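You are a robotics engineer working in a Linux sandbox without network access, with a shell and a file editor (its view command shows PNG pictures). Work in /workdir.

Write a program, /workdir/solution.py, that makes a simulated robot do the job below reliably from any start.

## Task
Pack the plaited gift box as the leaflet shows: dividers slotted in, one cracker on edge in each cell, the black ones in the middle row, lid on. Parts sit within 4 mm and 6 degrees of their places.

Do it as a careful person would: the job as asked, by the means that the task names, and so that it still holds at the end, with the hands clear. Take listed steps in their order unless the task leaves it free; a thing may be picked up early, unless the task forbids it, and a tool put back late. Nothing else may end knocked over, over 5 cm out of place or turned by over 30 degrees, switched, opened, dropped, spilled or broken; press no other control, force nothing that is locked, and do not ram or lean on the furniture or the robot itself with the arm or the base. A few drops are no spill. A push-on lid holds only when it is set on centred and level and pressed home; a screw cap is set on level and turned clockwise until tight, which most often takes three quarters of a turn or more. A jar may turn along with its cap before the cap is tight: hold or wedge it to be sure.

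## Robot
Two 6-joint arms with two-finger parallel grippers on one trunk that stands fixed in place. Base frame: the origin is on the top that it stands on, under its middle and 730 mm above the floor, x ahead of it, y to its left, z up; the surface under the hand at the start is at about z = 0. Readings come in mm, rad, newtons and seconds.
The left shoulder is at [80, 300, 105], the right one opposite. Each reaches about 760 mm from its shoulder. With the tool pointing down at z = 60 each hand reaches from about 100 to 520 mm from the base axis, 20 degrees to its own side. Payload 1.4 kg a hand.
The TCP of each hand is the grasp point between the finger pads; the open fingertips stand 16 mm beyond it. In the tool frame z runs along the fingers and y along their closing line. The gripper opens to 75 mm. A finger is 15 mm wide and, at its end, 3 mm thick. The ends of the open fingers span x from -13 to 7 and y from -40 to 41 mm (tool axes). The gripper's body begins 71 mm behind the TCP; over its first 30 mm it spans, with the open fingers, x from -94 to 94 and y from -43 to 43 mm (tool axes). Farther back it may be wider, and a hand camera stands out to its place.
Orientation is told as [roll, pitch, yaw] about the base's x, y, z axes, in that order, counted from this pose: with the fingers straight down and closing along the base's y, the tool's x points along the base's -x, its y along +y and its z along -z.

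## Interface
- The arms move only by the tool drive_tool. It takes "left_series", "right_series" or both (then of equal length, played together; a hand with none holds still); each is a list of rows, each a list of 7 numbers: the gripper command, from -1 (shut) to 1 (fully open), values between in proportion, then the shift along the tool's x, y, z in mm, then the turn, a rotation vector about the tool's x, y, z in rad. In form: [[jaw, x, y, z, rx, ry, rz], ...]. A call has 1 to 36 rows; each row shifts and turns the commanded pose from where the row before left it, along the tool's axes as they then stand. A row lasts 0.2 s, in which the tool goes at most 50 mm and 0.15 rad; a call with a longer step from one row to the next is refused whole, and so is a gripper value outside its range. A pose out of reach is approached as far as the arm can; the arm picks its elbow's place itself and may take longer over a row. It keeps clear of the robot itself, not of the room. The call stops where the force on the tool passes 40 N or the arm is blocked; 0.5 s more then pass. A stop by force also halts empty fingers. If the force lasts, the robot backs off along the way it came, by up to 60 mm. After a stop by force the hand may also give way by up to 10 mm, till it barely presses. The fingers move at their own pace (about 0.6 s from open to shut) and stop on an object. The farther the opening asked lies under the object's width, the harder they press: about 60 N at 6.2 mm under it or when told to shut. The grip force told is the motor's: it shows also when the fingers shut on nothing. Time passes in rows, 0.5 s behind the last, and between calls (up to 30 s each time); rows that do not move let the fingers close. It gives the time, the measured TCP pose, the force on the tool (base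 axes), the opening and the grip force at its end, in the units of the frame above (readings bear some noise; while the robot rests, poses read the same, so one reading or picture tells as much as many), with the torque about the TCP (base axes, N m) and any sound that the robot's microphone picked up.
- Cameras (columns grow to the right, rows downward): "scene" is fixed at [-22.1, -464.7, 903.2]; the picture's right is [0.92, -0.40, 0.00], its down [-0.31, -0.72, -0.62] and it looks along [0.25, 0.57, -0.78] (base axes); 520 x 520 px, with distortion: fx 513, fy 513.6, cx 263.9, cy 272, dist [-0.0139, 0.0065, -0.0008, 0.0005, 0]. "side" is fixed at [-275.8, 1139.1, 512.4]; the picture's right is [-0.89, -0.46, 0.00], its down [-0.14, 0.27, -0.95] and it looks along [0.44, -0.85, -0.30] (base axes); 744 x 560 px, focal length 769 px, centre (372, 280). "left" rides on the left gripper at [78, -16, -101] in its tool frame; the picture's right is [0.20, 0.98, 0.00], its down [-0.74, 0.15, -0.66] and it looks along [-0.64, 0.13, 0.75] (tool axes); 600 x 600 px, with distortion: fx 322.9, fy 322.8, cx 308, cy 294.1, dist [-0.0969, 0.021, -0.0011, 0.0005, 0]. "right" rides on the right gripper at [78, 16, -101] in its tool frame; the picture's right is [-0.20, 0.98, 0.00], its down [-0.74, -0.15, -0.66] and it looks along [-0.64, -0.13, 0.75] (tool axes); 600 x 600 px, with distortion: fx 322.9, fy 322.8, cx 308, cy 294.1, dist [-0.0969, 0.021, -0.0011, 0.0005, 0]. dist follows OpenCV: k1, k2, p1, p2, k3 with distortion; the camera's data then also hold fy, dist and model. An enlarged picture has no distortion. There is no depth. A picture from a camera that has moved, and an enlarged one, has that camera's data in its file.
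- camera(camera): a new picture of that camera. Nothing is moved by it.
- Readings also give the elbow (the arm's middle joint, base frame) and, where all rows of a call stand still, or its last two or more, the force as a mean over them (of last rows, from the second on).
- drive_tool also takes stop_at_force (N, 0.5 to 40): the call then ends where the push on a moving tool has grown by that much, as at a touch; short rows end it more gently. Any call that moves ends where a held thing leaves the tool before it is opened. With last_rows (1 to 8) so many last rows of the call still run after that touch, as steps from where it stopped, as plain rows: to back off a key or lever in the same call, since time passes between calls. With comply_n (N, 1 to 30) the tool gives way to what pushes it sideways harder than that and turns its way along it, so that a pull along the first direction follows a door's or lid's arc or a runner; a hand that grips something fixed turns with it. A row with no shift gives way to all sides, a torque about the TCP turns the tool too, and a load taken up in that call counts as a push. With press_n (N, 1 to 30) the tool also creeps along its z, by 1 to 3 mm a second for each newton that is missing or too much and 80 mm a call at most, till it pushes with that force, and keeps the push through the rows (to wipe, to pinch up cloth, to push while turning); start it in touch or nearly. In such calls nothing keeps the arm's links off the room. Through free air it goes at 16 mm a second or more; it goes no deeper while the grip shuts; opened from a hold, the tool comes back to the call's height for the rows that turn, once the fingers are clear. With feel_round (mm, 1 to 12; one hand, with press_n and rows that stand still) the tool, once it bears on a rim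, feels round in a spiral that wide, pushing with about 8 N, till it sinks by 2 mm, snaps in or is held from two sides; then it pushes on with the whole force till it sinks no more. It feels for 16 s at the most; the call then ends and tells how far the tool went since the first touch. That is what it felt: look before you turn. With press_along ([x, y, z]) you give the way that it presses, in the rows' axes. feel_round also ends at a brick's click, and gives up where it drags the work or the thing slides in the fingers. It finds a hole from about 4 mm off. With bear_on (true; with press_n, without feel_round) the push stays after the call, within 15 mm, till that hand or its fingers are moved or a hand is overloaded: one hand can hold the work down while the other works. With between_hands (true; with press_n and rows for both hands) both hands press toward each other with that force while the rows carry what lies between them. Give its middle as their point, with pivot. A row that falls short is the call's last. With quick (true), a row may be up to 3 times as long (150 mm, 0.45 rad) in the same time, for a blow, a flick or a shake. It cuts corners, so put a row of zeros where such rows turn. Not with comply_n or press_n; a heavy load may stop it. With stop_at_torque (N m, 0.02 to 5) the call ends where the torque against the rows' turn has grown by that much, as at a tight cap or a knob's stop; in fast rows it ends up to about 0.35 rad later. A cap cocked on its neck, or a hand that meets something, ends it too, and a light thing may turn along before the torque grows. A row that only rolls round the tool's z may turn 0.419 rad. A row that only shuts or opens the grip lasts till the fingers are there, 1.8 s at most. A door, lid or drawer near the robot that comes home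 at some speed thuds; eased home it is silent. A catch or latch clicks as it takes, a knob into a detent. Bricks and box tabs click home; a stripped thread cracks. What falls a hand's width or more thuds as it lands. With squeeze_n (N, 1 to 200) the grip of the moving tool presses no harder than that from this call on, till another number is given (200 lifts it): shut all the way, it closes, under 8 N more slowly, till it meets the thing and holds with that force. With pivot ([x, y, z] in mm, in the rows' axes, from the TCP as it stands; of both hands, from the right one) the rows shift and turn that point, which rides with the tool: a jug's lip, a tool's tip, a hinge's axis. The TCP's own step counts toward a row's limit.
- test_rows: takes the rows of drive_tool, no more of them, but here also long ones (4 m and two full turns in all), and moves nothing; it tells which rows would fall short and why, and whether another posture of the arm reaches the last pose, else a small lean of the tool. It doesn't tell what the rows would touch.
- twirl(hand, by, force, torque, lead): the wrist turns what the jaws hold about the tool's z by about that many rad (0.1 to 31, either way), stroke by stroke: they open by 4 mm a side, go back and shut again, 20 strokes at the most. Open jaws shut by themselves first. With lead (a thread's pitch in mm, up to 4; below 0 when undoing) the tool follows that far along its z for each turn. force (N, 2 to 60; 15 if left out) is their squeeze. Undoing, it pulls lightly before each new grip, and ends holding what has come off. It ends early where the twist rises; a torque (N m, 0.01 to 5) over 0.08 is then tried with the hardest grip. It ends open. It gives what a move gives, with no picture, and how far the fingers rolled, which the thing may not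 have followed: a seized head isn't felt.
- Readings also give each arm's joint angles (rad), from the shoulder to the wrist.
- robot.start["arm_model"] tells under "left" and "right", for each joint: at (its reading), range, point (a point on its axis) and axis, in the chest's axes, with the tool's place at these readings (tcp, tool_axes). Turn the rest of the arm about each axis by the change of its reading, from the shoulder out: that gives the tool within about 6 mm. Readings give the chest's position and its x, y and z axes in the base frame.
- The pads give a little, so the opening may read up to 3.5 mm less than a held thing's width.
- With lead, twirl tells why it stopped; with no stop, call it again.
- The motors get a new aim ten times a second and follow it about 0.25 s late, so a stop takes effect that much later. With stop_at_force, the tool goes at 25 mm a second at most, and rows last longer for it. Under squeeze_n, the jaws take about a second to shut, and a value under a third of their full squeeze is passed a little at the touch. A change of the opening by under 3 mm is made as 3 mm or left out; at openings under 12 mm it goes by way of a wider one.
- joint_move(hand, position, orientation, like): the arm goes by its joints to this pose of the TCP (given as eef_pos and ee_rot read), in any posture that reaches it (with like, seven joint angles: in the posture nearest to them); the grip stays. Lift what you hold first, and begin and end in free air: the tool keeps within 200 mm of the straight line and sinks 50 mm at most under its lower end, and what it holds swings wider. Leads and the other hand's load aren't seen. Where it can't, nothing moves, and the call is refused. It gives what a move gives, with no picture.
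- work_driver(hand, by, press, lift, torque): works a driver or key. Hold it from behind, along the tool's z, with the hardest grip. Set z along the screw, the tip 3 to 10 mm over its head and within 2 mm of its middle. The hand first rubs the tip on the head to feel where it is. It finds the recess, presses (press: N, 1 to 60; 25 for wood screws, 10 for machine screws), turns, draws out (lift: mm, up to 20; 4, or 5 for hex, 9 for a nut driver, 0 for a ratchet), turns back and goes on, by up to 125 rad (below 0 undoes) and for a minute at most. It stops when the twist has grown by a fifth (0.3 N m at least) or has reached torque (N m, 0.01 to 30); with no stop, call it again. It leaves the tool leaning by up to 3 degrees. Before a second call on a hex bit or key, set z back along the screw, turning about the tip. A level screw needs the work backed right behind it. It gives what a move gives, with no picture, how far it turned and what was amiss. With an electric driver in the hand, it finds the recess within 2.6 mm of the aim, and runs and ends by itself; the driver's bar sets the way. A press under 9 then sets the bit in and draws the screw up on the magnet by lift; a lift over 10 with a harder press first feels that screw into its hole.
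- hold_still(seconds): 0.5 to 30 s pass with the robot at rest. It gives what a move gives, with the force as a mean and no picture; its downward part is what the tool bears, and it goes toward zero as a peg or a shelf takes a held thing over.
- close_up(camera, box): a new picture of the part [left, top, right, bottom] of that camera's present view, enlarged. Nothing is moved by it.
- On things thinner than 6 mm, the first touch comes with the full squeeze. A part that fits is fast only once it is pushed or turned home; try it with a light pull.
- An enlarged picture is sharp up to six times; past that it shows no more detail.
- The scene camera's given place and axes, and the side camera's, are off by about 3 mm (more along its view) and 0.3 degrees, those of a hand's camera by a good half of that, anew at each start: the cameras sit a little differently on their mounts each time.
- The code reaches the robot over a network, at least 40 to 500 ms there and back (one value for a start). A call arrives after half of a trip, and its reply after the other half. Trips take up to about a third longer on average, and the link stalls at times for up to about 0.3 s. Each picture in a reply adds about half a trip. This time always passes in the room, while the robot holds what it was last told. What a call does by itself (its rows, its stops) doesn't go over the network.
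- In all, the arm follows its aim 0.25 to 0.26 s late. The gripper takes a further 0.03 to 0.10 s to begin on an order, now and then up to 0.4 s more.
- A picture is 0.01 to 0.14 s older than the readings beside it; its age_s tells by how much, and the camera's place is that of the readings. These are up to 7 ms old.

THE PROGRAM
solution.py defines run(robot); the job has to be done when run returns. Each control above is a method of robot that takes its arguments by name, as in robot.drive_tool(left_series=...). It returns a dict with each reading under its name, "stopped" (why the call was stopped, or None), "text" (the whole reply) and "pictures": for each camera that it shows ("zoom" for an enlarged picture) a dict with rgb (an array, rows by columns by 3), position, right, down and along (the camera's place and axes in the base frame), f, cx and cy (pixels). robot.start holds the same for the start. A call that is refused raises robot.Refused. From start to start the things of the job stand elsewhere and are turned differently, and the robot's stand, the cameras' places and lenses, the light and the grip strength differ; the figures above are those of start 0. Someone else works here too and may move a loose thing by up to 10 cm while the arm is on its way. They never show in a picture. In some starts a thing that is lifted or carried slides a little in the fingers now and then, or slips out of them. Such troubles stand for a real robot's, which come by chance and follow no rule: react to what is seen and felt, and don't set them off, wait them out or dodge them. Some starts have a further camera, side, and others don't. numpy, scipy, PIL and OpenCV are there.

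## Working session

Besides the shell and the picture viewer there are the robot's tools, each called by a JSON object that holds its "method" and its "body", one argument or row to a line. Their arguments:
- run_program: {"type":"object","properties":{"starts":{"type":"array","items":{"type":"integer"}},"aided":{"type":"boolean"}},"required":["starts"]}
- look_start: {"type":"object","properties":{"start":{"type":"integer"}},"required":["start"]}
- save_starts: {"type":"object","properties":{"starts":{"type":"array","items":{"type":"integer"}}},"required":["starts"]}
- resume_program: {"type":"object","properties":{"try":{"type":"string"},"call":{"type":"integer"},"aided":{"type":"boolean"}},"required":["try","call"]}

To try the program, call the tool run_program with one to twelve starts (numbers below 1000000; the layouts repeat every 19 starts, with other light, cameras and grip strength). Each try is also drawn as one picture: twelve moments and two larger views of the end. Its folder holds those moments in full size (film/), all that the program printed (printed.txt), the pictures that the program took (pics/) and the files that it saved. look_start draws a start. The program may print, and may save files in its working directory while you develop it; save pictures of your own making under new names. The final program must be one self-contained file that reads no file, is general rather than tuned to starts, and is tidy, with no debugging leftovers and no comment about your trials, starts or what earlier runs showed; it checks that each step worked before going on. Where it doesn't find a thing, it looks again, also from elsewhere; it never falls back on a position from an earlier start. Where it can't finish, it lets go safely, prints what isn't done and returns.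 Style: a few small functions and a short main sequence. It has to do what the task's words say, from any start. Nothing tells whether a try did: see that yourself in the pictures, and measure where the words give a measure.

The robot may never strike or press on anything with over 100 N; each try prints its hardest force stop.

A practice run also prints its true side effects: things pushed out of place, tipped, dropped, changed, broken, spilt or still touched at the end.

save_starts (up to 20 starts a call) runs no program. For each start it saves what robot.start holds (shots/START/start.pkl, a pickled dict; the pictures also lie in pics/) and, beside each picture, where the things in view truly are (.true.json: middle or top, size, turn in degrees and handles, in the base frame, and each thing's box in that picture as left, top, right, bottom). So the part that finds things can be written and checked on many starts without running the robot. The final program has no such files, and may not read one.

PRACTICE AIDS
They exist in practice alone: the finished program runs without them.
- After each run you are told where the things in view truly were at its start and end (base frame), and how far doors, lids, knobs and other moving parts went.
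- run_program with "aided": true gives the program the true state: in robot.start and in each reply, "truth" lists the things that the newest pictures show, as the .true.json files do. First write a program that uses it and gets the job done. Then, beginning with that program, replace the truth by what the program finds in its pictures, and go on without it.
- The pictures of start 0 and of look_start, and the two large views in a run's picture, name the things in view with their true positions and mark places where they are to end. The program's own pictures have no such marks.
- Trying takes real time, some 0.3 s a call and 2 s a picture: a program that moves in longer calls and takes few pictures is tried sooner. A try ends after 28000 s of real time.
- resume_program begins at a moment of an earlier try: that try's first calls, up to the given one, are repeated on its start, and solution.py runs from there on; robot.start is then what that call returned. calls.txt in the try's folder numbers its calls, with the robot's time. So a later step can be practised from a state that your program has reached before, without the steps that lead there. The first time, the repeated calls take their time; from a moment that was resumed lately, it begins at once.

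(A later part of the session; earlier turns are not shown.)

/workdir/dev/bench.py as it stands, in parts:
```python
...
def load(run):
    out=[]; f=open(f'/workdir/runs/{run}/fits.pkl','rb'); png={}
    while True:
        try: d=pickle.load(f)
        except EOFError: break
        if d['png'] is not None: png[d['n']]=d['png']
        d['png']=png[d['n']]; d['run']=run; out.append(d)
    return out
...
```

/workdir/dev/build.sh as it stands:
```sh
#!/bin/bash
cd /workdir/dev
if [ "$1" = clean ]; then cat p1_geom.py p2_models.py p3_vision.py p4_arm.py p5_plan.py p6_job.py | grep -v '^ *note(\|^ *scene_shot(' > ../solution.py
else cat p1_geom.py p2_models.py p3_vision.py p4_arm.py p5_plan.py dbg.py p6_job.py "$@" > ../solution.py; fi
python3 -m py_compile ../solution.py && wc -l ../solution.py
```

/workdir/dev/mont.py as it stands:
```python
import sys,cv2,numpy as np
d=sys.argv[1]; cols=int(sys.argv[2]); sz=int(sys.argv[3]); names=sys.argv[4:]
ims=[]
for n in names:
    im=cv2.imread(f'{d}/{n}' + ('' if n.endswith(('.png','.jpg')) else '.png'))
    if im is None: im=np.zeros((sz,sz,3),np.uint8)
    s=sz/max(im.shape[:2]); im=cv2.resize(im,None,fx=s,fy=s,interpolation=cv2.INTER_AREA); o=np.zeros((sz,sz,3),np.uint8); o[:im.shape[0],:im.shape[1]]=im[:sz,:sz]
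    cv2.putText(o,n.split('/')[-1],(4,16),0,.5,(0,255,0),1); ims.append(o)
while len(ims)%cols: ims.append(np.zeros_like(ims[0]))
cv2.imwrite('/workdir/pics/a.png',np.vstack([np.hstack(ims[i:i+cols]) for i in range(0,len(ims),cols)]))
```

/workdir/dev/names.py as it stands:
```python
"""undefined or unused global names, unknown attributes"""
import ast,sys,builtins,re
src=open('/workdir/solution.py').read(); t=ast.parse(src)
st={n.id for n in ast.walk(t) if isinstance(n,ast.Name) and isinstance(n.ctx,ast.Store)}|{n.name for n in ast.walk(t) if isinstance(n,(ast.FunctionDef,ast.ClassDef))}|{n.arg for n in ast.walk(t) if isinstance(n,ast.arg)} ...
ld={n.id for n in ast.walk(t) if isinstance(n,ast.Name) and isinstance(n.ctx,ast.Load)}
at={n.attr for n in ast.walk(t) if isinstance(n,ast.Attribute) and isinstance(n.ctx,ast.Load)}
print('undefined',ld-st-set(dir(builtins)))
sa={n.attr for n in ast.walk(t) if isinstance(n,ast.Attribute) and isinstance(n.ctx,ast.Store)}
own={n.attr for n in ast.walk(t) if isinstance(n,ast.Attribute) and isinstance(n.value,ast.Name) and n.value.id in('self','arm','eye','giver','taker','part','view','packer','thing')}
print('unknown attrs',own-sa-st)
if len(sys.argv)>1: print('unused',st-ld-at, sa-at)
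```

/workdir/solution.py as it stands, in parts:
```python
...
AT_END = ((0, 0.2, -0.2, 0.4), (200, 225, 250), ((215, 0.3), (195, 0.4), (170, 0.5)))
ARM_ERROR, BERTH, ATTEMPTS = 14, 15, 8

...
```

```bash
cd /workdir; sed -i 's/^ARM_ERROR, BERTH, ATTEMPTS = 14, 15, 8$/ARM_ERROR, BERTH, ATTEMPTS = 14, 15, 12/' dev/p*.py; dev/build.sh clean; diff solution.py dev/clean_075.py; python3 dev/names.py u; cp solution.py dev/clean_077.py
```

```text
1462 ../solution.py
822c822
< ARM_ERROR, BERTH, ATTEMPTS = 14, 15, 12
---
> ARM_ERROR, BERTH, ATTEMPTS = 14, 15, 8
undefined set()
unknown attrs {'args'}
unused {None, 'run', '_', '__str__'} set()
```

{"method": "run_program", "body": {
  "starts": [476,477,478,479,480,481,482,483,484,485,486,487]
}}

```text
start 476: the program ran to its end; ended at 1805 s after 1163 calls; force stops 0; side effects: none; picture: runs/077_start476/film.png
truly, at the start (base frame, mm): plaited lid middle [448.0, -90.0, 36.0], turned -80.0 degrees; long cream divider middle [439.0, 143.0, 27.0], turned -94.0 degrees; long cream divider middle [477.0, 141.0, 27.0], turned -94.0 degrees; short brown divider middle [401.0, 145.0, 27.0], turned -94.0 degrees; black fried cracker middle [176.0, 124.0, 38.0], turned -53.0 degrees; yellow fried cracker middle [221.0, 158.0, 38.0], turned -53.0 degrees; pink fried cracker middle [266.0, 191.0, 38.0], turned -53.0 degrees; pink fried cracker middle [190.0, -185.0, 38.0], turned -116.0 degrees; black fried cracker middle [240.0, -210.0, 38.0], turned -116.0 degrees; yellow fried cracker middle [290.0, -235.0, 38.0], turned -116.0 degrees; orange crank wheel middle [308.0, 345.0, 23.0], turned -90.0 degrees; clear lid middle [445.0, 390.0, 13.0], turned -90.0 degrees; slotted block middle [439.0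, 143.0, 9.0], turned -94.0 degrees; white gear middle [320.0, 440.0, 6.0], turned -90.0 degrees; cooling stand middle [240.0, -210.0, 17.0], turned -116.0 degrees; brass bush middle [235.0, 370.0, 5.0], turned -90.0 degrees
truly, at the end (base frame, mm): plaited lid middle [292.0, -30.0, 78.0], turned -90.0 degrees; long cream divider middle [309.0, -30.0, 32.0], turned -90.0 degrees; long cream divider middle [274.0, -30.0, 32.0], turned -90.0 degrees; short brown divider middle [292.0, -31.0, 32.0], turned 0.0 degrees; black fried cracker middle [292.0, 7.0, 44.0], turned -90.0 degrees; yellow fried cracker middle [325.0, 9.0, 44.0], turned -90.0 degrees; pink fried cracker middle [254.0, 12.0, 44.0], turned -90.0 degrees; yellow fried cracker middle [325.0, -71.0, 44.0], turned -90.0 degrees
Trouble with the pink part: it slips out of the fingers.
Trouble with the pink part: it slips out of the fingers.

start 477: the program ran to its end; ended at 1411 s after 928 calls; force stops 0; side effects: none; picture: runs/077_start477/film.png
truly, at the start (base frame, mm): plaited lid middle [457.0, -212.0, 36.0], turned -92.0 degrees; long cream divider middle [461.0, 15.0, 27.0], turned -84.0 degrees; long cream divider middle [499.0, 19.0, 27.0], turned -84.0 degrees; short brown divider middle [423.0, 11.0, 27.0], turned -84.0 degrees; black fried cracker middle [239.0, 162.0, 38.0], turned -104.0 degrees; yellow fried cracker middle [293.0, 148.0, 38.0], turned -104.0 degrees; pink fried cracker middle [348.0, 135.0, 38.0], turned -104.0 degrees; pink fried cracker middle [225.0, -293.0, 38.0], turned -71.0 degrees; black fried cracker middle [278.0, -276.0, 38.0], turned -71.0 degrees; yellow fried cracker middle [332.0, -258.0, 38.0], turned -71.0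 degrees; clear lid middle [445.0, 340.0, 13.0], turned -90.0 degrees; orange crank wheel middle [308.0, 295.0, 23.0], turned -90.0 degrees; white gear middle [320.0, 390.0, 6.0], turned -90.0 degrees; cooling stand middle [278.0, -276.0, 17.0], turned -71.0 degrees; brass bush middle [235.0, 320.0, 5.0], turned -90.0 degrees; cooling stand middle [293.0, 148.0, 17.0], turned -104.0 degrees
truly, at the end (base frame, mm): plaited lid middle [291.0, -81.0, 78.0], turned -90.0 degrees; long cream divider middle [309.0, -80.0, 32.0], turned -90.0 degrees; long cream divider middle [274.0, -80.0, 32.0], turned -90.0 degrees; short brown divider middle [291.0, -80.0, 32.0], turned 0.0 degrees; black fried cracker middle [290.0, -40.0, 44.0], turned -90.0 degrees; yellow fried cracker middle [329.0, -42.0, 44.0], turned -90.0 degrees; pink fried cracker middle [254.0, -40.0, 44.0], turned -90.0 degrees; pink fried cracker middle [256.0, -120.0, 44.0], turned 90.0 degrees; black fried cracker middle [291.0, -120.0, 44.0], turned 90.0 degrees; yellow fried cracker middle [326.0, -121.0, 44.0], turned 90.0 degrees
Trouble with the long part: the hand is held up.
Trouble with the lid part: it slips out of the fingers.

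start 478: the program ran to its end; ended at 1246 s after 937 calls; force stops 0; side effects: none; picture: runs/077_start478/film.png
truly, at the start (base frame, mm): plaited lid middle [450.0, -299.0, 36.0], turned 100.0 degrees; long cream divider middle [464.0, 75.0, 27.0], turned -98.0 degrees; long cream divider middle [501.0, 70.0, 27.0], turned -98.0 degrees; short brown divider middle [426.0, 80.0, 27.0], turned -98.0 degrees; black fried cracker middle [134.0, 79.0, 38.0], turned -60.0 degrees; yellow fried cracker middle [183.0, 106.0, 38.0], turned -60.0 degrees; pink fried cracker middle [231.0, 134.0, 38.0], turned -60.0 degrees; pink fried cracker middle [198.0, -308.0, 38.0], turned -110.0 degrees; black fried cracker middle [251.0, -327.0, 38.0], turned -110.0 degrees; yellow fried cracker middle [304.0, -346.0, 38.0], turned -110.0 degrees; clear lid middle [445.0, 340.0, 13.0], turned -90.0 degrees; orange crank wheel middle [308.0, 295.0, 23.0], turned -90.0 degrees; white gear middle [320.0, 390.0, 6.0], turned -90.0 degrees; cooling stand middle [251.0, -327.0, 17.0], turned -110.0 degrees; brass bush middle [235.0, 320.0, 5.0], turned -90.0 degrees; red rubber pad middle [245.0, 395.0, 5.0], turned -90.0 degrees
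truly, at the end (base frame, mm): plaited lid middle [291.0, -82.0, 78.0], turned -90.0 degrees; long cream divider middle [308.0, -82.0, 32.0], turned -90.0 degrees; long cream divider middle [273.0, -82.0, 32.0], turned -90.0 degrees; short brown divider middle [290.0, -82.0, 32.0], turned 0.0 degrees; black fried cracker middle [291.0, -41.0, 44.0], turned -90.0 degrees; yellow fried cracker middle [325.0, -40.0, 44.0], turned -90.0 degrees; pink fried cracker middle [256.0, -119.0, 44.0], turned -90.0 degrees; black fried cracker middle [291.0, -120.0, 44.0], turned -90.0 degrees; yellow fried cracker middle [324.0, -120.0, 44.0], turned 90.0 degrees

start 479: the program ran to its end; ended at 1499 s after 1133 calls; force stops 0; side effects: none; picture: runs/077_start479/film.png
truly, at the start (base frame, mm): plaited lid middle [468.0, -190.0, 36.0], turned -91.0 degrees; long cream divider middle [449.0, 171.0, 27.0], turned -76.0 degrees; long cream divider middle [486.0, 180.0, 27.0], turned -76.0 degrees; short brown divider middle [412.0, 162.0, 27.0], turned -76.0 degrees; black fried cracker middle [146.0, 217.0, 38.0], turned -103.0 degrees; yellow fried cracker middle [201.0, 205.0, 38.0], turned -103.0 degrees; pink fried cracker middle [256.0, 192.0, 38.0], turned -103.0 degrees; pink fried cracker middle [249.0, -229.0, 38.0], turned -71.0 degrees; black fried cracker middle [302.0, -211.0, 38.0], turned -71.0 degrees; yellow fried cracker middle [355.0, -193.0, 38.0], turned -71.0 degrees; orange crank wheel middle [308.0, 395.0, 23.0], turned -90.0 degrees; cooling stand middle [302.0, -211.0, 17.0], turned -71.0 degrees; slotted block middle [449.0, 171.0, 9.0], turned -76.0 degrees; clear lid middle [445.0, 440.0, 13.0], turned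 -90.0 degrees; brass bush middle [235.0, 420.0, 5.0], turned -90.0 degrees; white gear middle [320.0, 490.0, 6.0], turned -90.0 degrees
truly, at the end (base frame, mm): plaited lid middle [291.0, 18.0, 78.0], turned -90.0 degrees; long cream divider middle [309.0, 19.0, 32.0], turned -90.0 degrees; long cream divider middle [274.0, 19.0, 32.0], turned -90.0 degrees; short brown divider middle [291.0, 19.0, 32.0], turned 0.0 degrees; yellow fried cracker middle [327.0, 59.0, 44.0], turned -90.0 degrees; pink fried cracker middle [256.0, 59.0, 44.0], turned -90.0 degrees; pink fried cracker middle [257.0, -20.0, 44.0], turned -90.0 degrees; black fried cracker middle [290.0, -20.0, 44.0], turned 90.0 degrees; yellow fried cracker middle [326.0, -23.0, 44.0], turned 90.0 degrees

start 480: the program ran to its end; ended at 1741 s after 1171 calls; force stops 0; side effects: none; picture: runs/077_start480/film.png
truly, at the start (base frame, mm): plaited lid middle [436.0, -359.0, 36.0], turned -91.0 degrees; long cream divider middle [463.0, 155.0, 27.0], turned -96.0 degrees; long cream divider middle [501.0, 151.0, 27.0], turned -96.0 degrees; short brown divider middle [425.0, 159.0, 27.0], turned -96.0 degrees; black fried cracker middle [162.0, 143.0, 38.0], turned -115.0 degrees; yellow fried cracker middle [212.0, 119.0, 38.0], turned -115.0 degrees; pink fried cracker middle [263.0, 95.0, 38.0], turned -115.0 degrees; pink fried cracker middle [199.0, -292.0, 38.0], turned -95.0 degrees; black fried cracker middle [255.0, -297.0, 38.0], turned -95.0 degrees; yellow fried cracker middle [311.0, -302.0, 38.0], turned -95.0 degrees; clear lid middle [445.0, 340.0, 13.0], turned -90.0 degrees; orange crank wheel middle [308.0, 295.0, 23.0], turned -90.0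 degrees; white gear middle [320.0, 390.0, 6.0], turned -90.0 degrees; cooling stand middle [255.0, -297.0, 17.0], turned -95.0 degrees; slotted block middle [463.0, 155.0, 9.0], turned -96.0 degrees; brass bush middle [235.0, 320.0, 5.0], turned -90.0 degrees
truly, at the end (base frame, mm): plaited lid middle [469.0, -339.0, 36.0], turned 74.0 degrees; long cream divider middle [308.0, -81.0, 32.0], turned -89.0 degrees; long cream divider middle [273.0, -81.0, 32.0], turned -89.0 degrees; short brown divider middle [290.0, -81.0, 32.0], turned 0.0 degrees; black fried cracker middle [290.0, -40.0, 44.0], turned -89.0 degrees; yellow fried cracker middle [327.0, -41.0, 44.0], turned -90.0 degrees; pink fried cracker middle [256.0, -42.0, 43.0], turned -93.0 degrees; pink fried cracker middle [258.0, -121.0, 44.0], turned -89.0 degrees; black fried cracker middle [292.0, -121.0, 44.0], turned -89.0 degrees; yellow fried cracker middle [325.0, -120.0, 44.0], turned -89.0 degrees
Trouble with the lid part: it does not go in.
Trouble with the lid part: the lid cannot be seen where expected.
Trouble with the lid part: the lid cannot be seen where expected.
Trouble with the lid part: the lid cannot be seen where expected.
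Trouble with the lid part: the lid cannot be seen where expected.
Trouble with the lid part: the lid cannot be seen where expected.
Trouble with the lid part: the lid cannot be seen where expected.
Trouble with the lid part: the lid cannot be seen where expected.
Trouble with the lid part: the lid cannot be seen where expected.
Trouble with the lid part: the lid cannot be seen where expected.
Trouble with the lid part: the lid cannot be seen where expected.
Trouble with the lid part: the lid cannot be seen where expected.
Stopped: the lid cannot be seen where expected. Not packed: lid

start 481: the program ran to its end; ended at 1387 s after 814 calls; force stops 0; side effects: none; picture: runs/077_start481/film.png
truly, at the start (base frame, mm): plaited lid middle [431.0, -603.0, 36.0], turned -64.0 degrees; long cream divider middle [453.0, -160.0, 27.0], turned -121.0 degrees; long cream divider middle [486.0, -179.0, 27.0], turned -121.0 degrees; short brown divider middle [421.0, -140.0, 27.0], turned -121.0 degrees; black fried cracker middle [166.0, -141.0, 38.0], turned -97.0 degrees; yellow fried cracker middle [222.0, -148.0, 38.0], turned -97.0 degrees; pink fried cracker middle [277.0, -155.0, 38.0], turned -97.0 degrees; pink fried cracker middle [165.0, -576.0, 38.0], turned -121.0 degrees; black fried cracker middle [213.0, -605.0, 38.0], turned -121.0 degrees; yellow fried cracker middle [261.0, -633.0, 38.0], turned -121.0 degrees; blue gear bridge middle [405.0, 311.0, 19.0], turned -90.0 degrees; spinner base middle [295.0, 311.0, 77.0], turned -90.0 degrees; green axle cap middle [480.0, 240.0, 9.0], turned -90.0 degrees; plaited gift box middle [290.0, -380.0, 32.0], turned -90.0 degrees; small yellow gear middle [485.0, 170.0, 12.0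], turned -90.0 degrees; slotted block middle [453.0, -160.0, 9.0], turned -121.0 degrees
truly, at the end (base frame, mm): plaited lid middle [292.0, -382.0, 78.0], turned -90.0 degrees; long cream divider middle [309.0, -381.0, 32.0], turned 90.0 degrees; long cream divider middle [274.0, -381.0, 32.0], turned 90.0 degrees; short brown divider middle [292.0, -381.0, 32.0], turned 180.0 degrees; black fried cracker middle [291.0, -341.0, 44.0], turned 90.0 degrees; yellow fried cracker middle [326.0, -342.0, 44.0], turned 90.0 degrees; pink fried cracker middle [255.0, -341.0, 44.0], turned 90.0 degrees; pink fried cracker middle [255.0, -422.0, 44.0], turned -90.0 degrees; black fried cracker middle [291.0, -421.0, 44.0], turned -90.0 degrees

start 482: the program ran to its end; ended at 1185 s after 817 calls; force stops 0; side effects: none; picture: runs/077_start482/film.png
truly, at the start (base frame, mm): plaited lid middle [461.0, -299.0, 36.0], turned -87.0 degrees; long cream divider middle [441.0, 134.0, 27.0], turned -79.0 degrees; long cream divider middle [478.0, 141.0, 27.0], turned -79.0 degrees; short brown divider middle [404.0, 127.0, 27.0], turned -79.0 degrees; black fried cracker middle [182.0, 162.0, 38.0], turned -96.0 degrees; yellow fried cracker middle [237.0, 156.0, 38.0], turned -96.0 degrees; pink fried cracker middle [293.0, 150.0, 38.0], turned -96.0 degrees; pink fried cracker middle [233.0, -325.0, 38.0], turned -57.0 degrees; black fried cracker middle [280.0, -294.0, 38.0], turned -57.0 degrees; yellow fried cracker middle [327.0, -263.0, 38.0], turned -57.0 degrees; clear lid middle [445.0, 340.0, 13.0], turned -90.0 degrees; orange crank wheel middle [308.0, 295.0, 23.0], turned -90.0 degrees; cooling stand middle [280.0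, -294.0, 17.0], turned -57.0 degrees; white gear middle [320.0, 390.0, 6.0], turned -90.0 degrees; brass bush middle [235.0, 320.0, 5.0], turned -90.0 degrees; slotted block middle [441.0, 134.0, 9.0], turned -79.0 degrees
truly, at the end (base frame, mm): plaited lid middle [290.0, -80.0, 78.0], turned 90.0 degrees; long cream divider middle [308.0, -80.0, 32.0], turned -90.0 degrees; long cream divider middle [273.0, -80.0, 32.0], turned -90.0 degrees; short brown divider middle [291.0, -80.0, 32.0], turned 0.0 degrees; black fried cracker middle [291.0, -39.0, 44.0], turned -90.0 degrees; pink fried cracker middle [254.0, -40.0, 44.0], turned -90.0 degrees; pink fried cracker middle [256.0, -120.0, 44.0], turned 90.0 degrees; black fried cracker middle [289.0, -121.0, 43.0], turned 90.0 degrees; yellow fried cracker middle [326.0, -120.0, 44.0], turned 90.0 degrees

start 483: the program ran to its end; ended at 1816 s after 1203 calls; force stops 0; side effects: none; picture: runs/077_start483/film.png
truly, at the start (base frame, mm): plaited lid middle [446.0, -130.0, 36.0], turned -93.0 degrees; long cream divider middle [449.0, 124.0, 27.0], turned -101.0 degrees; long cream divider middle [486.0, 116.0, 27.0], turned -101.0 degrees; short brown divider middle [411.0, 131.0, 27.0], turned -101.0 degrees; black fried cracker middle [232.0, 200.0, 38.0], turned -122.0 degrees; yellow fried cracker middle [280.0, 170.0, 38.0], turned -122.0 degrees; pink fried cracker middle [327.0, 140.0, 38.0], turned -122.0 degrees; pink fried cracker middle [204.0, -206.0, 38.0], turned -106.0 degrees; black fried cracker middle [258.0, -221.0, 38.0], turned -106.0 degrees; yellow fried cracker middle [312.0, -237.0, 38.0], turned -106.0 degrees; orange crank wheel middle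 [308.0, 345.0, 23.0], turned -90.0 degrees; clear lid middle [445.0, 390.0, 13.0], turned -90.0 degrees; cooling stand middle [258.0, -221.0, 17.0], turned -106.0 degrees; white gear middle [320.0, 440.0, 6.0], turned -90.0 degrees; cooling stand middle [280.0, 170.0, 17.0], turned -122.0 degrees; slotted block middle [449.0, 124.0, 9.0], turned -101.0 degrees
truly, at the end (base frame, mm): plaited lid middle [291.0, -31.0, 78.0], turned -90.0 degrees; long cream divider middle [307.0, -31.0, 32.0], turned -90.0 degrees; long cream divider middle [272.0, -31.0, 32.0], turned -90.0 degrees; short brown divider middle [290.0, -31.0, 32.0], turned 0.0 degrees; black fried cracker middle [290.0, 8.0, 44.0], turned -90.0 degrees; yellow fried cracker middle [325.0, 10.0, 44.0], turned -90.0 degrees; pink fried cracker middle [254.0, 10.0, 44.0], turned -90.0 degrees; pink fried cracker middle [255.0, -72.0, 44.0], turned -90.0 degrees; black fried cracker middle [290.0, -71.0, 44.0], turned -90.0 degrees; yellow fried cracker middle [325.0, -73.0, 44.0], turned -90.0 degrees
Trouble with the black part: it slips out of the fingers.

start 484: the program ran to its end; ended at 1236 s after 1008 calls; force stops 0; side effects: none; picture: runs/077_start484/film.png
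truly, at the start (base frame, mm): plaited lid middle [442.0, -306.0, 36.0], turned -97.0 degrees; long cream divider middle [453.0, 121.0, 27.0], turned -88.0 degrees; long cream divider middle [491.0, 122.0, 27.0], turned -88.0 degrees; short brown divider middle [415.0, 119.0, 27.0], turned -88.0 degrees; black fried cracker middle [134.0, 72.0, 38.0], turned -81.0 degrees; yellow fried cracker middle [190.0, 80.0, 38.0], turned -81.0 degrees; pink fried cracker middle [245.0, 89.0, 38.0], turned -81.0 degrees; pink fried cracker middle [220.0, -317.0, 38.0], turned -66.0 degrees; black fried cracker middle [271.0, -294.0, 38.0], turned -66.0 degrees; yellow fried cracker middle [322.0, -271.0, 38.0], turned -66.0 degrees; clear lid middle [445.0, 340.0, 13.0], turned -90.0 degrees; orange crank wheel middle [308.0, 295.0, 23.0], turned -90.0 degrees; white gear middle [320.0, 390.0, 6.0], turned -90.0 degrees; cooling stand middle [271.0, -294.0, 17.0], turned -66.0 degrees; brass bush middle [235.0, 320.0, 5.0], turned -90.0 degrees; slotted block middle [453.0, 121.0, 9.0], turned -88.0 degrees
truly, at the end (base frame, mm): plaited lid middle [290.0, -81.0, 78.0], turned -90.0 degrees; long cream divider middle [307.0, -81.0, 32.0], turned -90.0 degrees; long cream divider middle [272.0, -80.0, 32.0], turned -90.0 degrees; short brown divider middle [289.0, -80.0, 32.0], turned 0.0 degrees; black fried cracker middle [290.0, -40.0, 44.0], turned -90.0 degrees; yellow fried cracker middle [325.0, -39.0, 44.0], turned -90.0 degrees; pink fried cracker middle [253.0, -40.0, 44.0], turned -90.0 degrees; pink fried cracker middle [254.0, -119.0, 44.0], turned 90.0 degrees; black fried cracker middle [290.0, -119.0, 44.0], turned 90.0 degrees; yellow fried cracker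 middle [325.0, -120.0, 44.0], turned 90.0 degrees

start 485: the program ran to its end; ended at 1329 s after 904 calls; force stops 0; side effects: none; picture: runs/077_start485/film.png
truly, at the start (base frame, mm): plaited lid middle [446.0, -217.0, 36.0], turned -96.0 degrees; long cream divider middle [459.0, 114.0, 27.0], turned -80.0 degrees; long cream divider middle [496.0, 121.0, 27.0], turned -80.0 degrees; short brown divider middle [421.0, 108.0, 27.0], turned -80.0 degrees; black fried cracker middle [139.0, 152.0, 38.0], turned -58.0 degrees; yellow fried cracker middle [186.0, 182.0, 38.0], turned -58.0 degrees; pink fried cracker middle [234.0, 212.0, 38.0], turned -58.0 degrees; pink fried cracker middle [180.0, -187.0, 38.0], turned -120.0 degrees; black fried cracker middle [229.0, -215.0, 38.0], turned -120.0 degrees; yellow fried cracker middle [277.0, -243.0, 38.0], turned -120.0 degrees; orange crank wheel middle [308.0, 345.0, 23.0], turned -90.0 degrees; clear lid middle [445.0, 390.0, 13.0], turned -90.0 degrees; white gear middle [320.0, 440.0, 6.0], turned -90.0 degrees; brass bush middle [235.0, 370.0, 5.0], turned -90.0 degrees; cooling stand middle [229.0, -215.0, 17.0], turned -120.0 degrees; slotted block middle [459.0, 114.0, 9.0], turned -80.0 degrees
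truly, at the end (base frame, mm): plaited lid middle [291.0, -32.0, 78.0], turned -91.0 degrees; long cream divider middle [308.0, -31.0, 32.0], turned -90.0 degrees; long cream divider middle [273.0, -31.0, 32.0], turned -91.0 degrees; short brown divider middle [291.0, -31.0, 32.0], turned 0.0 degrees; black fried cracker middle [290.0, 10.0, 44.0], turned -90.0 degrees; yellow fried cracker middle [326.0, 9.0, 44.0], turned -91.0 degrees; pink fried cracker middle [256.0, 9.0, 44.0], turned -90.0 degrees; pink fried cracker middle [256.0, -71.0, 43.0], turned -90.0 degrees; black fried cracker middle [291.0, -70.0, 43.0], turned -91.0 degrees; yellow fried cracker middle [325.0, -71.0, 44.0], turned -90.0 degrees

start 486: the program ran to its end; ended at 1375 s after 848 calls; force stops 0; side effects: none; picture: runs/077_start486/film.png
truly, at the start (base frame, mm): plaited lid middle [472.0, -98.0, 36.0], turned -91.0 degrees; long cream divider middle [451.0, 209.0, 27.0], turned -100.0 degrees; long cream divider middle [489.0, 203.0, 27.0], turned -100.0 degrees; short brown divider middle [414.0, 216.0, 27.0], turned -100.0 degrees; black fried cracker middle [127.0, 131.0, 38.0], turned -68.0 degrees; yellow fried cracker middle [179.0, 152.0, 38.0], turned -68.0 degrees; pink fried cracker middle [231.0, 173.0, 38.0], turned -68.0 degrees; pink fried cracker middle [246.0, -217.0, 38.0], turned -97.0 degrees; black fried cracker middle [302.0, -224.0, 38.0], turned -97.0 degrees; yellow fried cracker middle [358.0, -230.0, 38.0], turned -97.0 degrees; orange crank wheel middle [308.0, 345.0, 23.0], turned -90.0 degrees; slotted block middle [451.0, 209.0, 9.0], turned -100.0 degrees; clear lid middle [445.0, 390.0, 13.0], turned -90.0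 degrees; cooling stand middle [302.0, -224.0, 17.0], turned -97.0 degrees; white gear middle [320.0, 440.0, 6.0], turned -90.0 degrees; brass bush middle [235.0, 370.0, 5.0], turned -90.0 degrees
truly, at the end (base frame, mm): plaited lid middle [292.0, -32.0, 78.0], turned -90.0 degrees; long cream divider middle [309.0, -31.0, 32.0], turned -90.0 degrees; long cream divider middle [274.0, -31.0, 32.0], turned -90.0 degrees; short brown divider middle [291.0, -32.0, 32.0], turned 0.0 degrees; black fried cracker middle [290.0, 9.0, 44.0], turned -90.0 degrees; yellow fried cracker middle [326.0, 10.0, 44.0], turned -90.0 degrees; pink fried cracker middle [256.0, 9.0, 44.0], turned -90.0 degrees; pink fried cracker middle [257.0, -70.0, 44.0], turned -90.0 degrees; black fried cracker middle [291.0, -71.0, 44.0], turned -90.0 degrees; yellow fried cracker middle [326.0, -71.0, 44.0], turned -90.0 degrees

start 487: the program ran to its end; ended at 1109 s after 878 calls; force stops 0; side effects: none; picture: runs/077_start487/film.png
truly, at the start (base frame, mm): plaited lid middle [446.0, -273.0, 36.0], turned -101.0 degrees; long cream divider middle [463.0, 43.0, 27.0], turned -80.0 degrees; long cream divider middle [500.0, 50.0, 27.0], turned -80.0 degrees; short brown divider middle [425.0, 36.0, 27.0], turned -80.0 degrees; black fried cracker middle [228.0, 155.0, 38.0], turned -76.0 degrees; yellow fried cracker middle [282.0, 168.0, 38.0], turned -76.0 degrees; pink fried cracker middle [336.0, 182.0, 38.0], turned -76.0 degrees; pink fried cracker middle [181.0, -328.0, 38.0], turned -72.0 degrees; black fried cracker middle [235.0, -311.0, 38.0], turned -72.0 degrees; yellow fried cracker middle [288.0, -294.0, 38.0], turned -72.0 degrees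; clear lid middle [445.0, 340.0, 13.0], turned -90.0 degrees; orange crank wheel middle [308.0, 295.0, 23.0], turned -90.0 degrees; white gear middle [320.0, 390.0, 6.0], turned -90.0 degrees; brass bush middle [235.0, 320.0, 5.0], turned -90.0 degrees; cooling stand middle [282.0, 168.0, 17.0], turned -76.0 degrees; cooling stand middle [235.0, -311.0, 17.0], turned -72.0 degrees
truly, at the end (base frame, mm): plaited lid middle [292.0, -81.0, 78.0], turned -90.0 degrees; long cream divider middle [309.0, -81.0, 32.0], turned -90.0 degrees; long cream divider middle [274.0, -81.0, 32.0], turned -90.0 degrees; short brown divider middle [292.0, -81.0, 32.0], turned 0.0 degrees; black fried cracker middle [291.0, -41.0, 44.0], turned -90.0 degrees; yellow fried cracker middle [325.0, -42.0, 44.0], turned -90.0 degrees; pink fried cracker middle [257.0, -41.0, 44.0], turned -90.0 degrees; pink fried cracker middle [257.0, -121.0, 44.0], turned -89.0 degrees; black fried cracker middle [291.0, -122.0, 44.0], turned 90.0 degrees; yellow fried cracker middle [328.0, -119.0, 44.0], turned 90.0 degrees
```

View /workdir/runs/077_start480/film.png

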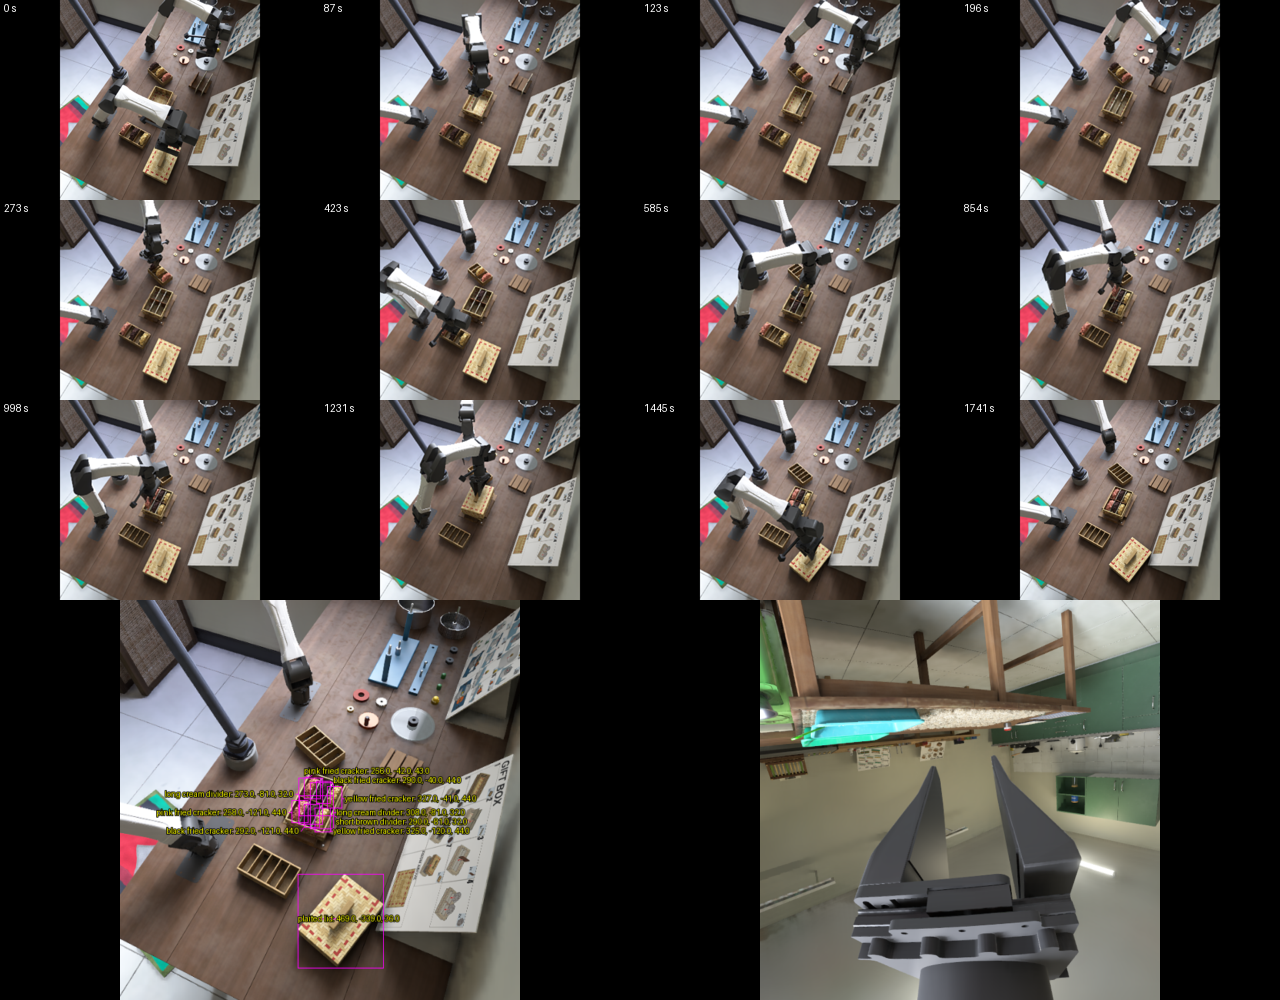

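```bash
cd /workdir; python3 - <<'E'
import glob,json,os
fs=sorted(glob.glob('runs/077_start480/pics/*_zoom.json'),key=lambda f:int(os.path.basename(f).split('_')[0]))
out=[]
for f in fs:
    n=int(os.path.basename(f).split('_')[0]); j=json.load(open(f))
    if n>780: out.append(f"{n}:{','.join(str(round(v)) for v in j['position'])}")
print(' '.join(out))
E
tail -420 runs/077_start480/calls.txt | awk '{printf "%s:%s%s ", $1, int($2), substr($4,1,1)}'
```

```text
782:162,-388,160 785:225,-219,250 786:226,-218,251 788:226,-216,239 790:228,-215,230 792:227,-215,223 794:226,-216,218 796:226,-214,216 798:226,-215,211 800:226,-216,208 802:226,-216,205 804:225,-216,198 807:228,-215,193 809:227,-216,185 811:227,-217,176 813:226,-215,171 815:223,-216,164 817:224,-216,163 822:252,-140,290 823:252,-140,290 826:35,-122,166 827:35,-122,166 830:246,-329,154 831:246,-329,154 836:457,-267,203 837:457,-267,203 839:463,-266,189 841:461,-263,185 843:461,-263,179 845:461,-264,171 847:461,-266,168 849:459,-266,158 851:460,-265,158 853:461,-266,157 855:463,-266,158 860:94,204,160 861:94,204,160 863:93,205,159 865:93,205,159 867:93,205,159 869:93,205,159 871:93,205,159 873:93,205,159 875:93,205,159 877:93,205,159 879:93,205,159 882:93,205,160 884:93,205,159 886:93,205,159 888:93,205,159 890:93,205,159 892:93,205,159 894:93,205,159 896:93,205,159 898:93,205,159 900:93,205,159 902:93,205,159 904:93,205,159 906:93,205,159 908:93,205,159 910:93,205,159 912:93,205,159 914:93,205,159 916:93,205,159 918:93,205,159 920:93,205,159 922:93,205,159 924:93,205,159 926:93,205,159 928:93,205,159 930:93,205,159 932:93,205,159 934:93,205,159 936:93,205,159 938:93,205,159 940:93,205,159 942:93,205,159 944:93,205,159 946:93,205,159 949:93,205,159 951:93,205,159 953:93,205,159 955:93,205,159 957:93,205,159 959:93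,205,159 961:93,205,159 963:93,205,159 965:93,205,159 967:93,205,159 969:93,205,159 971:93,205,159 973:93,205,159 975:93,205,159 977:93,205,159 979:93,205,159 981:93,205,159 983:93,205,159 985:93,205,159 987:93,205,159 989:93,205,159 991:93,205,159 993:93,205,159 995:93,205,159 997:93,205,159 999:92,205,159 1001:92,205,159 1003:92,205,159 1005:92,205,159 1007:92,205,159 1009:92,205,159 1011:92,205,159 1013:92,205,159 1015:92,205,159 1017:92,205,159 1019:92,205,159 1021:92,205,159 1023:92,205,159 1025:92,205,159 1028:92,205,159 1030:92,205,159 1032:92,205,159 1034:92,205,159 1036:92,205,159 1038:92,205,159 1040:92,205,159 1042:92,205,159 1044:92,205,159 1046:92,205,159 1048:92,205,159 1050:92,205,159 1052:92,205,159 1054:92,205,159 1056:92,205,159 1058:92,205,159 1060:92,205,159 1062:92,205,159 1064:92,205,159 1066:92,205,159 1068:92,205,159 1070:92,205,159 1072:92,205,159 1074:92,205,159 1076:92,205,159 1078:92,205,159 1080:92,205,159 1082:92,205,159 1084:92,205,159 1086:92,205,159 1097:322,-327,241 1107:181,-58,277 1108:181,-58,277 1111:246,-267,287 1112:246,-267,287 1115:121,-202,228 1116:121,-202,228 1119:520,-559,935 1120:520,-559,935 1121:520,-559,935 1122:520,-559,935 1127:370,-396,186 1130:520,-559,935 1131:520,-559,935 1132:520,-559,935 1133:520,-559,935 1137:372,-393,190 1140:520,-559,935 1141:520,-559,935 1142:520,-559,935 1143:520,-559,935 1148:370,-412,178 1151:520,-559,935 1152:520,-559,935 1153:520,-559,935 1154:520,-559,935 1158:369,-390,190 1161:520,-559,935 1162:520,-559,935 1163:520,-559,935 1164:520,-559,935 1168:368,-387,192 1172:520,-559,935 1173:520,-559,935 1174:520,-559,935 1175:520,-559,935 1179:369,-392,190 1182:520,-559,935 1183:520,-559,935 1184:520,-559,935 1185:520,-559,935 1189:368,-407,179 1192:520,-559,935 1193:520,-559,935 1194:520,-559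,935 1195:520,-559,935 1200:373,-387,192 1203:520,-559,935 1204:520,-559,935 1205:520,-559,935 1206:520,-559,935 1210:371,-399,186 1213:520,-559,935 1214:520,-559,935 1215:520,-559,935 1216:520,-559,935 1220:369,-397,185 1224:520,-559,935 1225:520,-559,935 1226:520,-559,935 1227:520,-559,935 1231:368,-397,183
752:997d 753:997c 754:999d 755:999c 756:1000d 757:1000c 758:1002d 759:1002c 760:1004d 761:1004c 762:1005d 763:1005c 764:1007d 765:1007c 766:1008d 767:1010d 768:1013d 769:1015d 770:1015c 771:1017c 772:1025d 773:1026d 774:1026c 775:1029c 776:1037d 777:1038d 778:1038c 779:1040c 780:1054d 781:1055d 782:1056d 783:1056c 784:1057c 785:1059d 786:1059c 787:1060d 788:1060c 789:1062d 790:1062c 791:1063d 792:1063c 793:1064d 794:1065c 795:1066d 796:1066c 797:1067d 798:1067c 799:1069d 800:1069c 801:1070d 802:1071c 803:1073d 804:1080d 805:1085d 806:1085d 807:1086c 808:1087c 809:1095d 810:1095c 811:1097d 812:1097c 813:1099d 814:1099c 815:1100d 816:1101c 817:1102d 818:1102c 819:1104d 820:1104c 821:1105d 822:1105c 823:1107d 824:1107c 825:1109d 826:1109c 827:1110d 828:1110c 829:1112d 830:1112c 831:1114d 832:1114c 833:1117d 834:1117c 835:1118d 836:1118c 837:1120d 838:1120c 839:1121d 840:1122c 841:1123d 842:1123c 843:1125d 844:1125c 845:1126d 846:1126c 847:1128d 848:1128c 849:1130d 850:1130c 851:1131d 852:1131c 853:1133d 854:1134c 855:1136d 856:1136c 857:1138d 858:1138c 859:1140d 860:1140c 861:1141d 862:1141c 863:1143d 864:1143c 865:1144d 866:1145c 867:1146d 868:1146c 869:1148d 870:1148c 871:1149d 872:1150c 873:1151d 874:1151c 875:1153d 876:1154c 877:1156d 878:1156c 879:1158d 880:1158c 881:1159d 882:1159c 883:1161d 884:1161c 885:1162d 886:1162c 887:1164d 888:1164c 889:1165d 890:1166c 891:1167d 892:1167c 893:1169d 894:1169c 895:1170d 896:1170c 897:1173d 898:1173c 899:1175d 900:1175c 901:1176d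 902:1176c 903:1178d 904:1178c 905:1179d 906:1180c 907:1181d 908:1181c 909:1183d 910:1183c 911:1184d 912:1185c 913:1186d 914:1186c 915:1188d 916:1188c 917:1189d 918:1190c 919:1191d 920:1191c 921:1193d 922:1193c 923:1194d 924:1194c 925:1196d 926:1196c 927:1197d 928:1197c 929:1199d 930:1199c 931:1200d 932:1200c 933:1202d 934:1202c 935:1203d 936:1203c 937:1205d 938:1205c 939:1207d 940:1207c 941:1208d 942:1208c 943:1210d 944:1210c 945:1211d 946:1212c 947:1213d 948:1213c 949:1215d 950:1215c 951:1216d 952:1216c 953:1218d 954:1218c 955:1219d 956:1219c 957:1221d 958:1221c 959:1222d 960:1222c 961:1224d 962:1224c 963:1225d 964:1225c 965:1226d 966:1227c 967:1228d 968:1228c 969:1229d 970:1229c 971:1231d 972:1231c 973:1232d 974:1232c 975:1234d 976:1234c 977:1235d 978:1235c 979:1237d 980:1237c 981:1238d 982:1238c 983:1239d 984:1240c 985:1241d 986:1241c 987:1242d 988:1243c 989:1244d 990:1244c 991:1245d 992:1245c 993:1247d 994:1247c 995:1248d 996:1248c 997:1249d 998:1250c 999:1251d 1000:1251c 1001:1252d 1002:1253c 1003:1254d 1004:1254c 1005:1255d 1006:1256c 1007:1257d 1008:1257c 1009:1258d 1010:1259c 1011:1260d 1012:1260c 1013:1261d 1014:1261c 1015:1263d 1016:1263c 1017:1264d 1018:1264c 1019:1266d 1020:1266c 1021:1267d 1022:1267c 1023:1269d 1024:1269c 1025:1270d 1026:1270c 1027:1271d 1028:1272c 1029:1273d 1030:1273c 1031:1275d 1032:1276d 1033:1277d 1034:1278d 1035:1279d 1036:1279d 1037:1280d 1038:1281d 1039:1289d 1040:1291d 1041:1291c 1042:1295d 1043:1298d 1044:1299d 1045:1301d 1046:1309d 1047:1313d 1048:1320d 1049:1321d 1050:1321c 1051:1322c 1052:1331d 1053:1331d 1054:1332c 1055:1333c 1056:1337d 1057:1338d 1058:1339c 1059:1340c 1060:1350d 1061:1355d 1062:1355c 1063:1356c 1064:1356c 1065:1356c 1066:1369d 1067:1374d 1068:1375d 1069:1375c 1070:1387d 1071:1391d 1072:1392c 1073:1392c 1074:1392c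 1075:1392c 1076:1405d 1077:1409d 1078:1410d 1079:1410c 1080:1422d 1081:1426d 1082:1427c 1083:1427c 1084:1427c 1085:1427c 1086:1440d 1087:1444d 1088:1445d 1089:1445c 1090:1457d 1091:1461d 1092:1461c 1093:1462c 1094:1462c 1095:1462c 1096:1475d 1097:1479d 1098:1480d 1099:1480c 1100:1492d 1101:1496d 1102:1496c 1103:1497c 1104:1497c 1105:1497c 1106:1510d 1107:1514d 1108:1515d 1109:1515c 1110:1527d 1111:1531d 1112:1531c 1113:1532c 1114:1532c 1115:1532c 1116:1545d 1117:1549d 1118:1550d 1119:1550c 1120:1562d 1121:1566d 1122:1566c 1123:1567c 1124:1567c 1125:1567c 1126:1579d 1127:1584d 1128:1584d 1129:1585c 1130:1596d 1131:1601d 1132:1601c 1133:1601c 1134:1601c 1135:1601c 1136:1614d 1137:1618d 1138:1619d 1139:1619c 1140:1631d 1141:1635d 1142:1635c 1143:1636c 1144:1636c 1145:1636c 1146:1648d 1147:1653d 1148:1654d 1149:1654c 1150:1666d 1151:1671d 1152:1671c 1153:1671c 1154:1671c 1155:1671c 1156:1684d 1157:1689d 1158:1690d 1159:1690c 1160:1702d 1161:1706d 1162:1706c 1163:1707c 1164:1707c 1165:1707c 1166:1720d 1167:1724d 1168:1725d 1169:1725c 1170:1736d 1171:1741d 
```

```bash
cd /workdir; python3 dev/mont.py runs/077_start480/pics 4 400 837_zoom 853_zoom 855_zoom 860_zoom 861_zoom 863_zoom 875_zoom 879_zoom 884_zoom 886_zoom 1082_zoom 1084_zoom 1097_zoom 1111_zoom 1127_zoom 1148_zoom
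```

```text
(no output)
```

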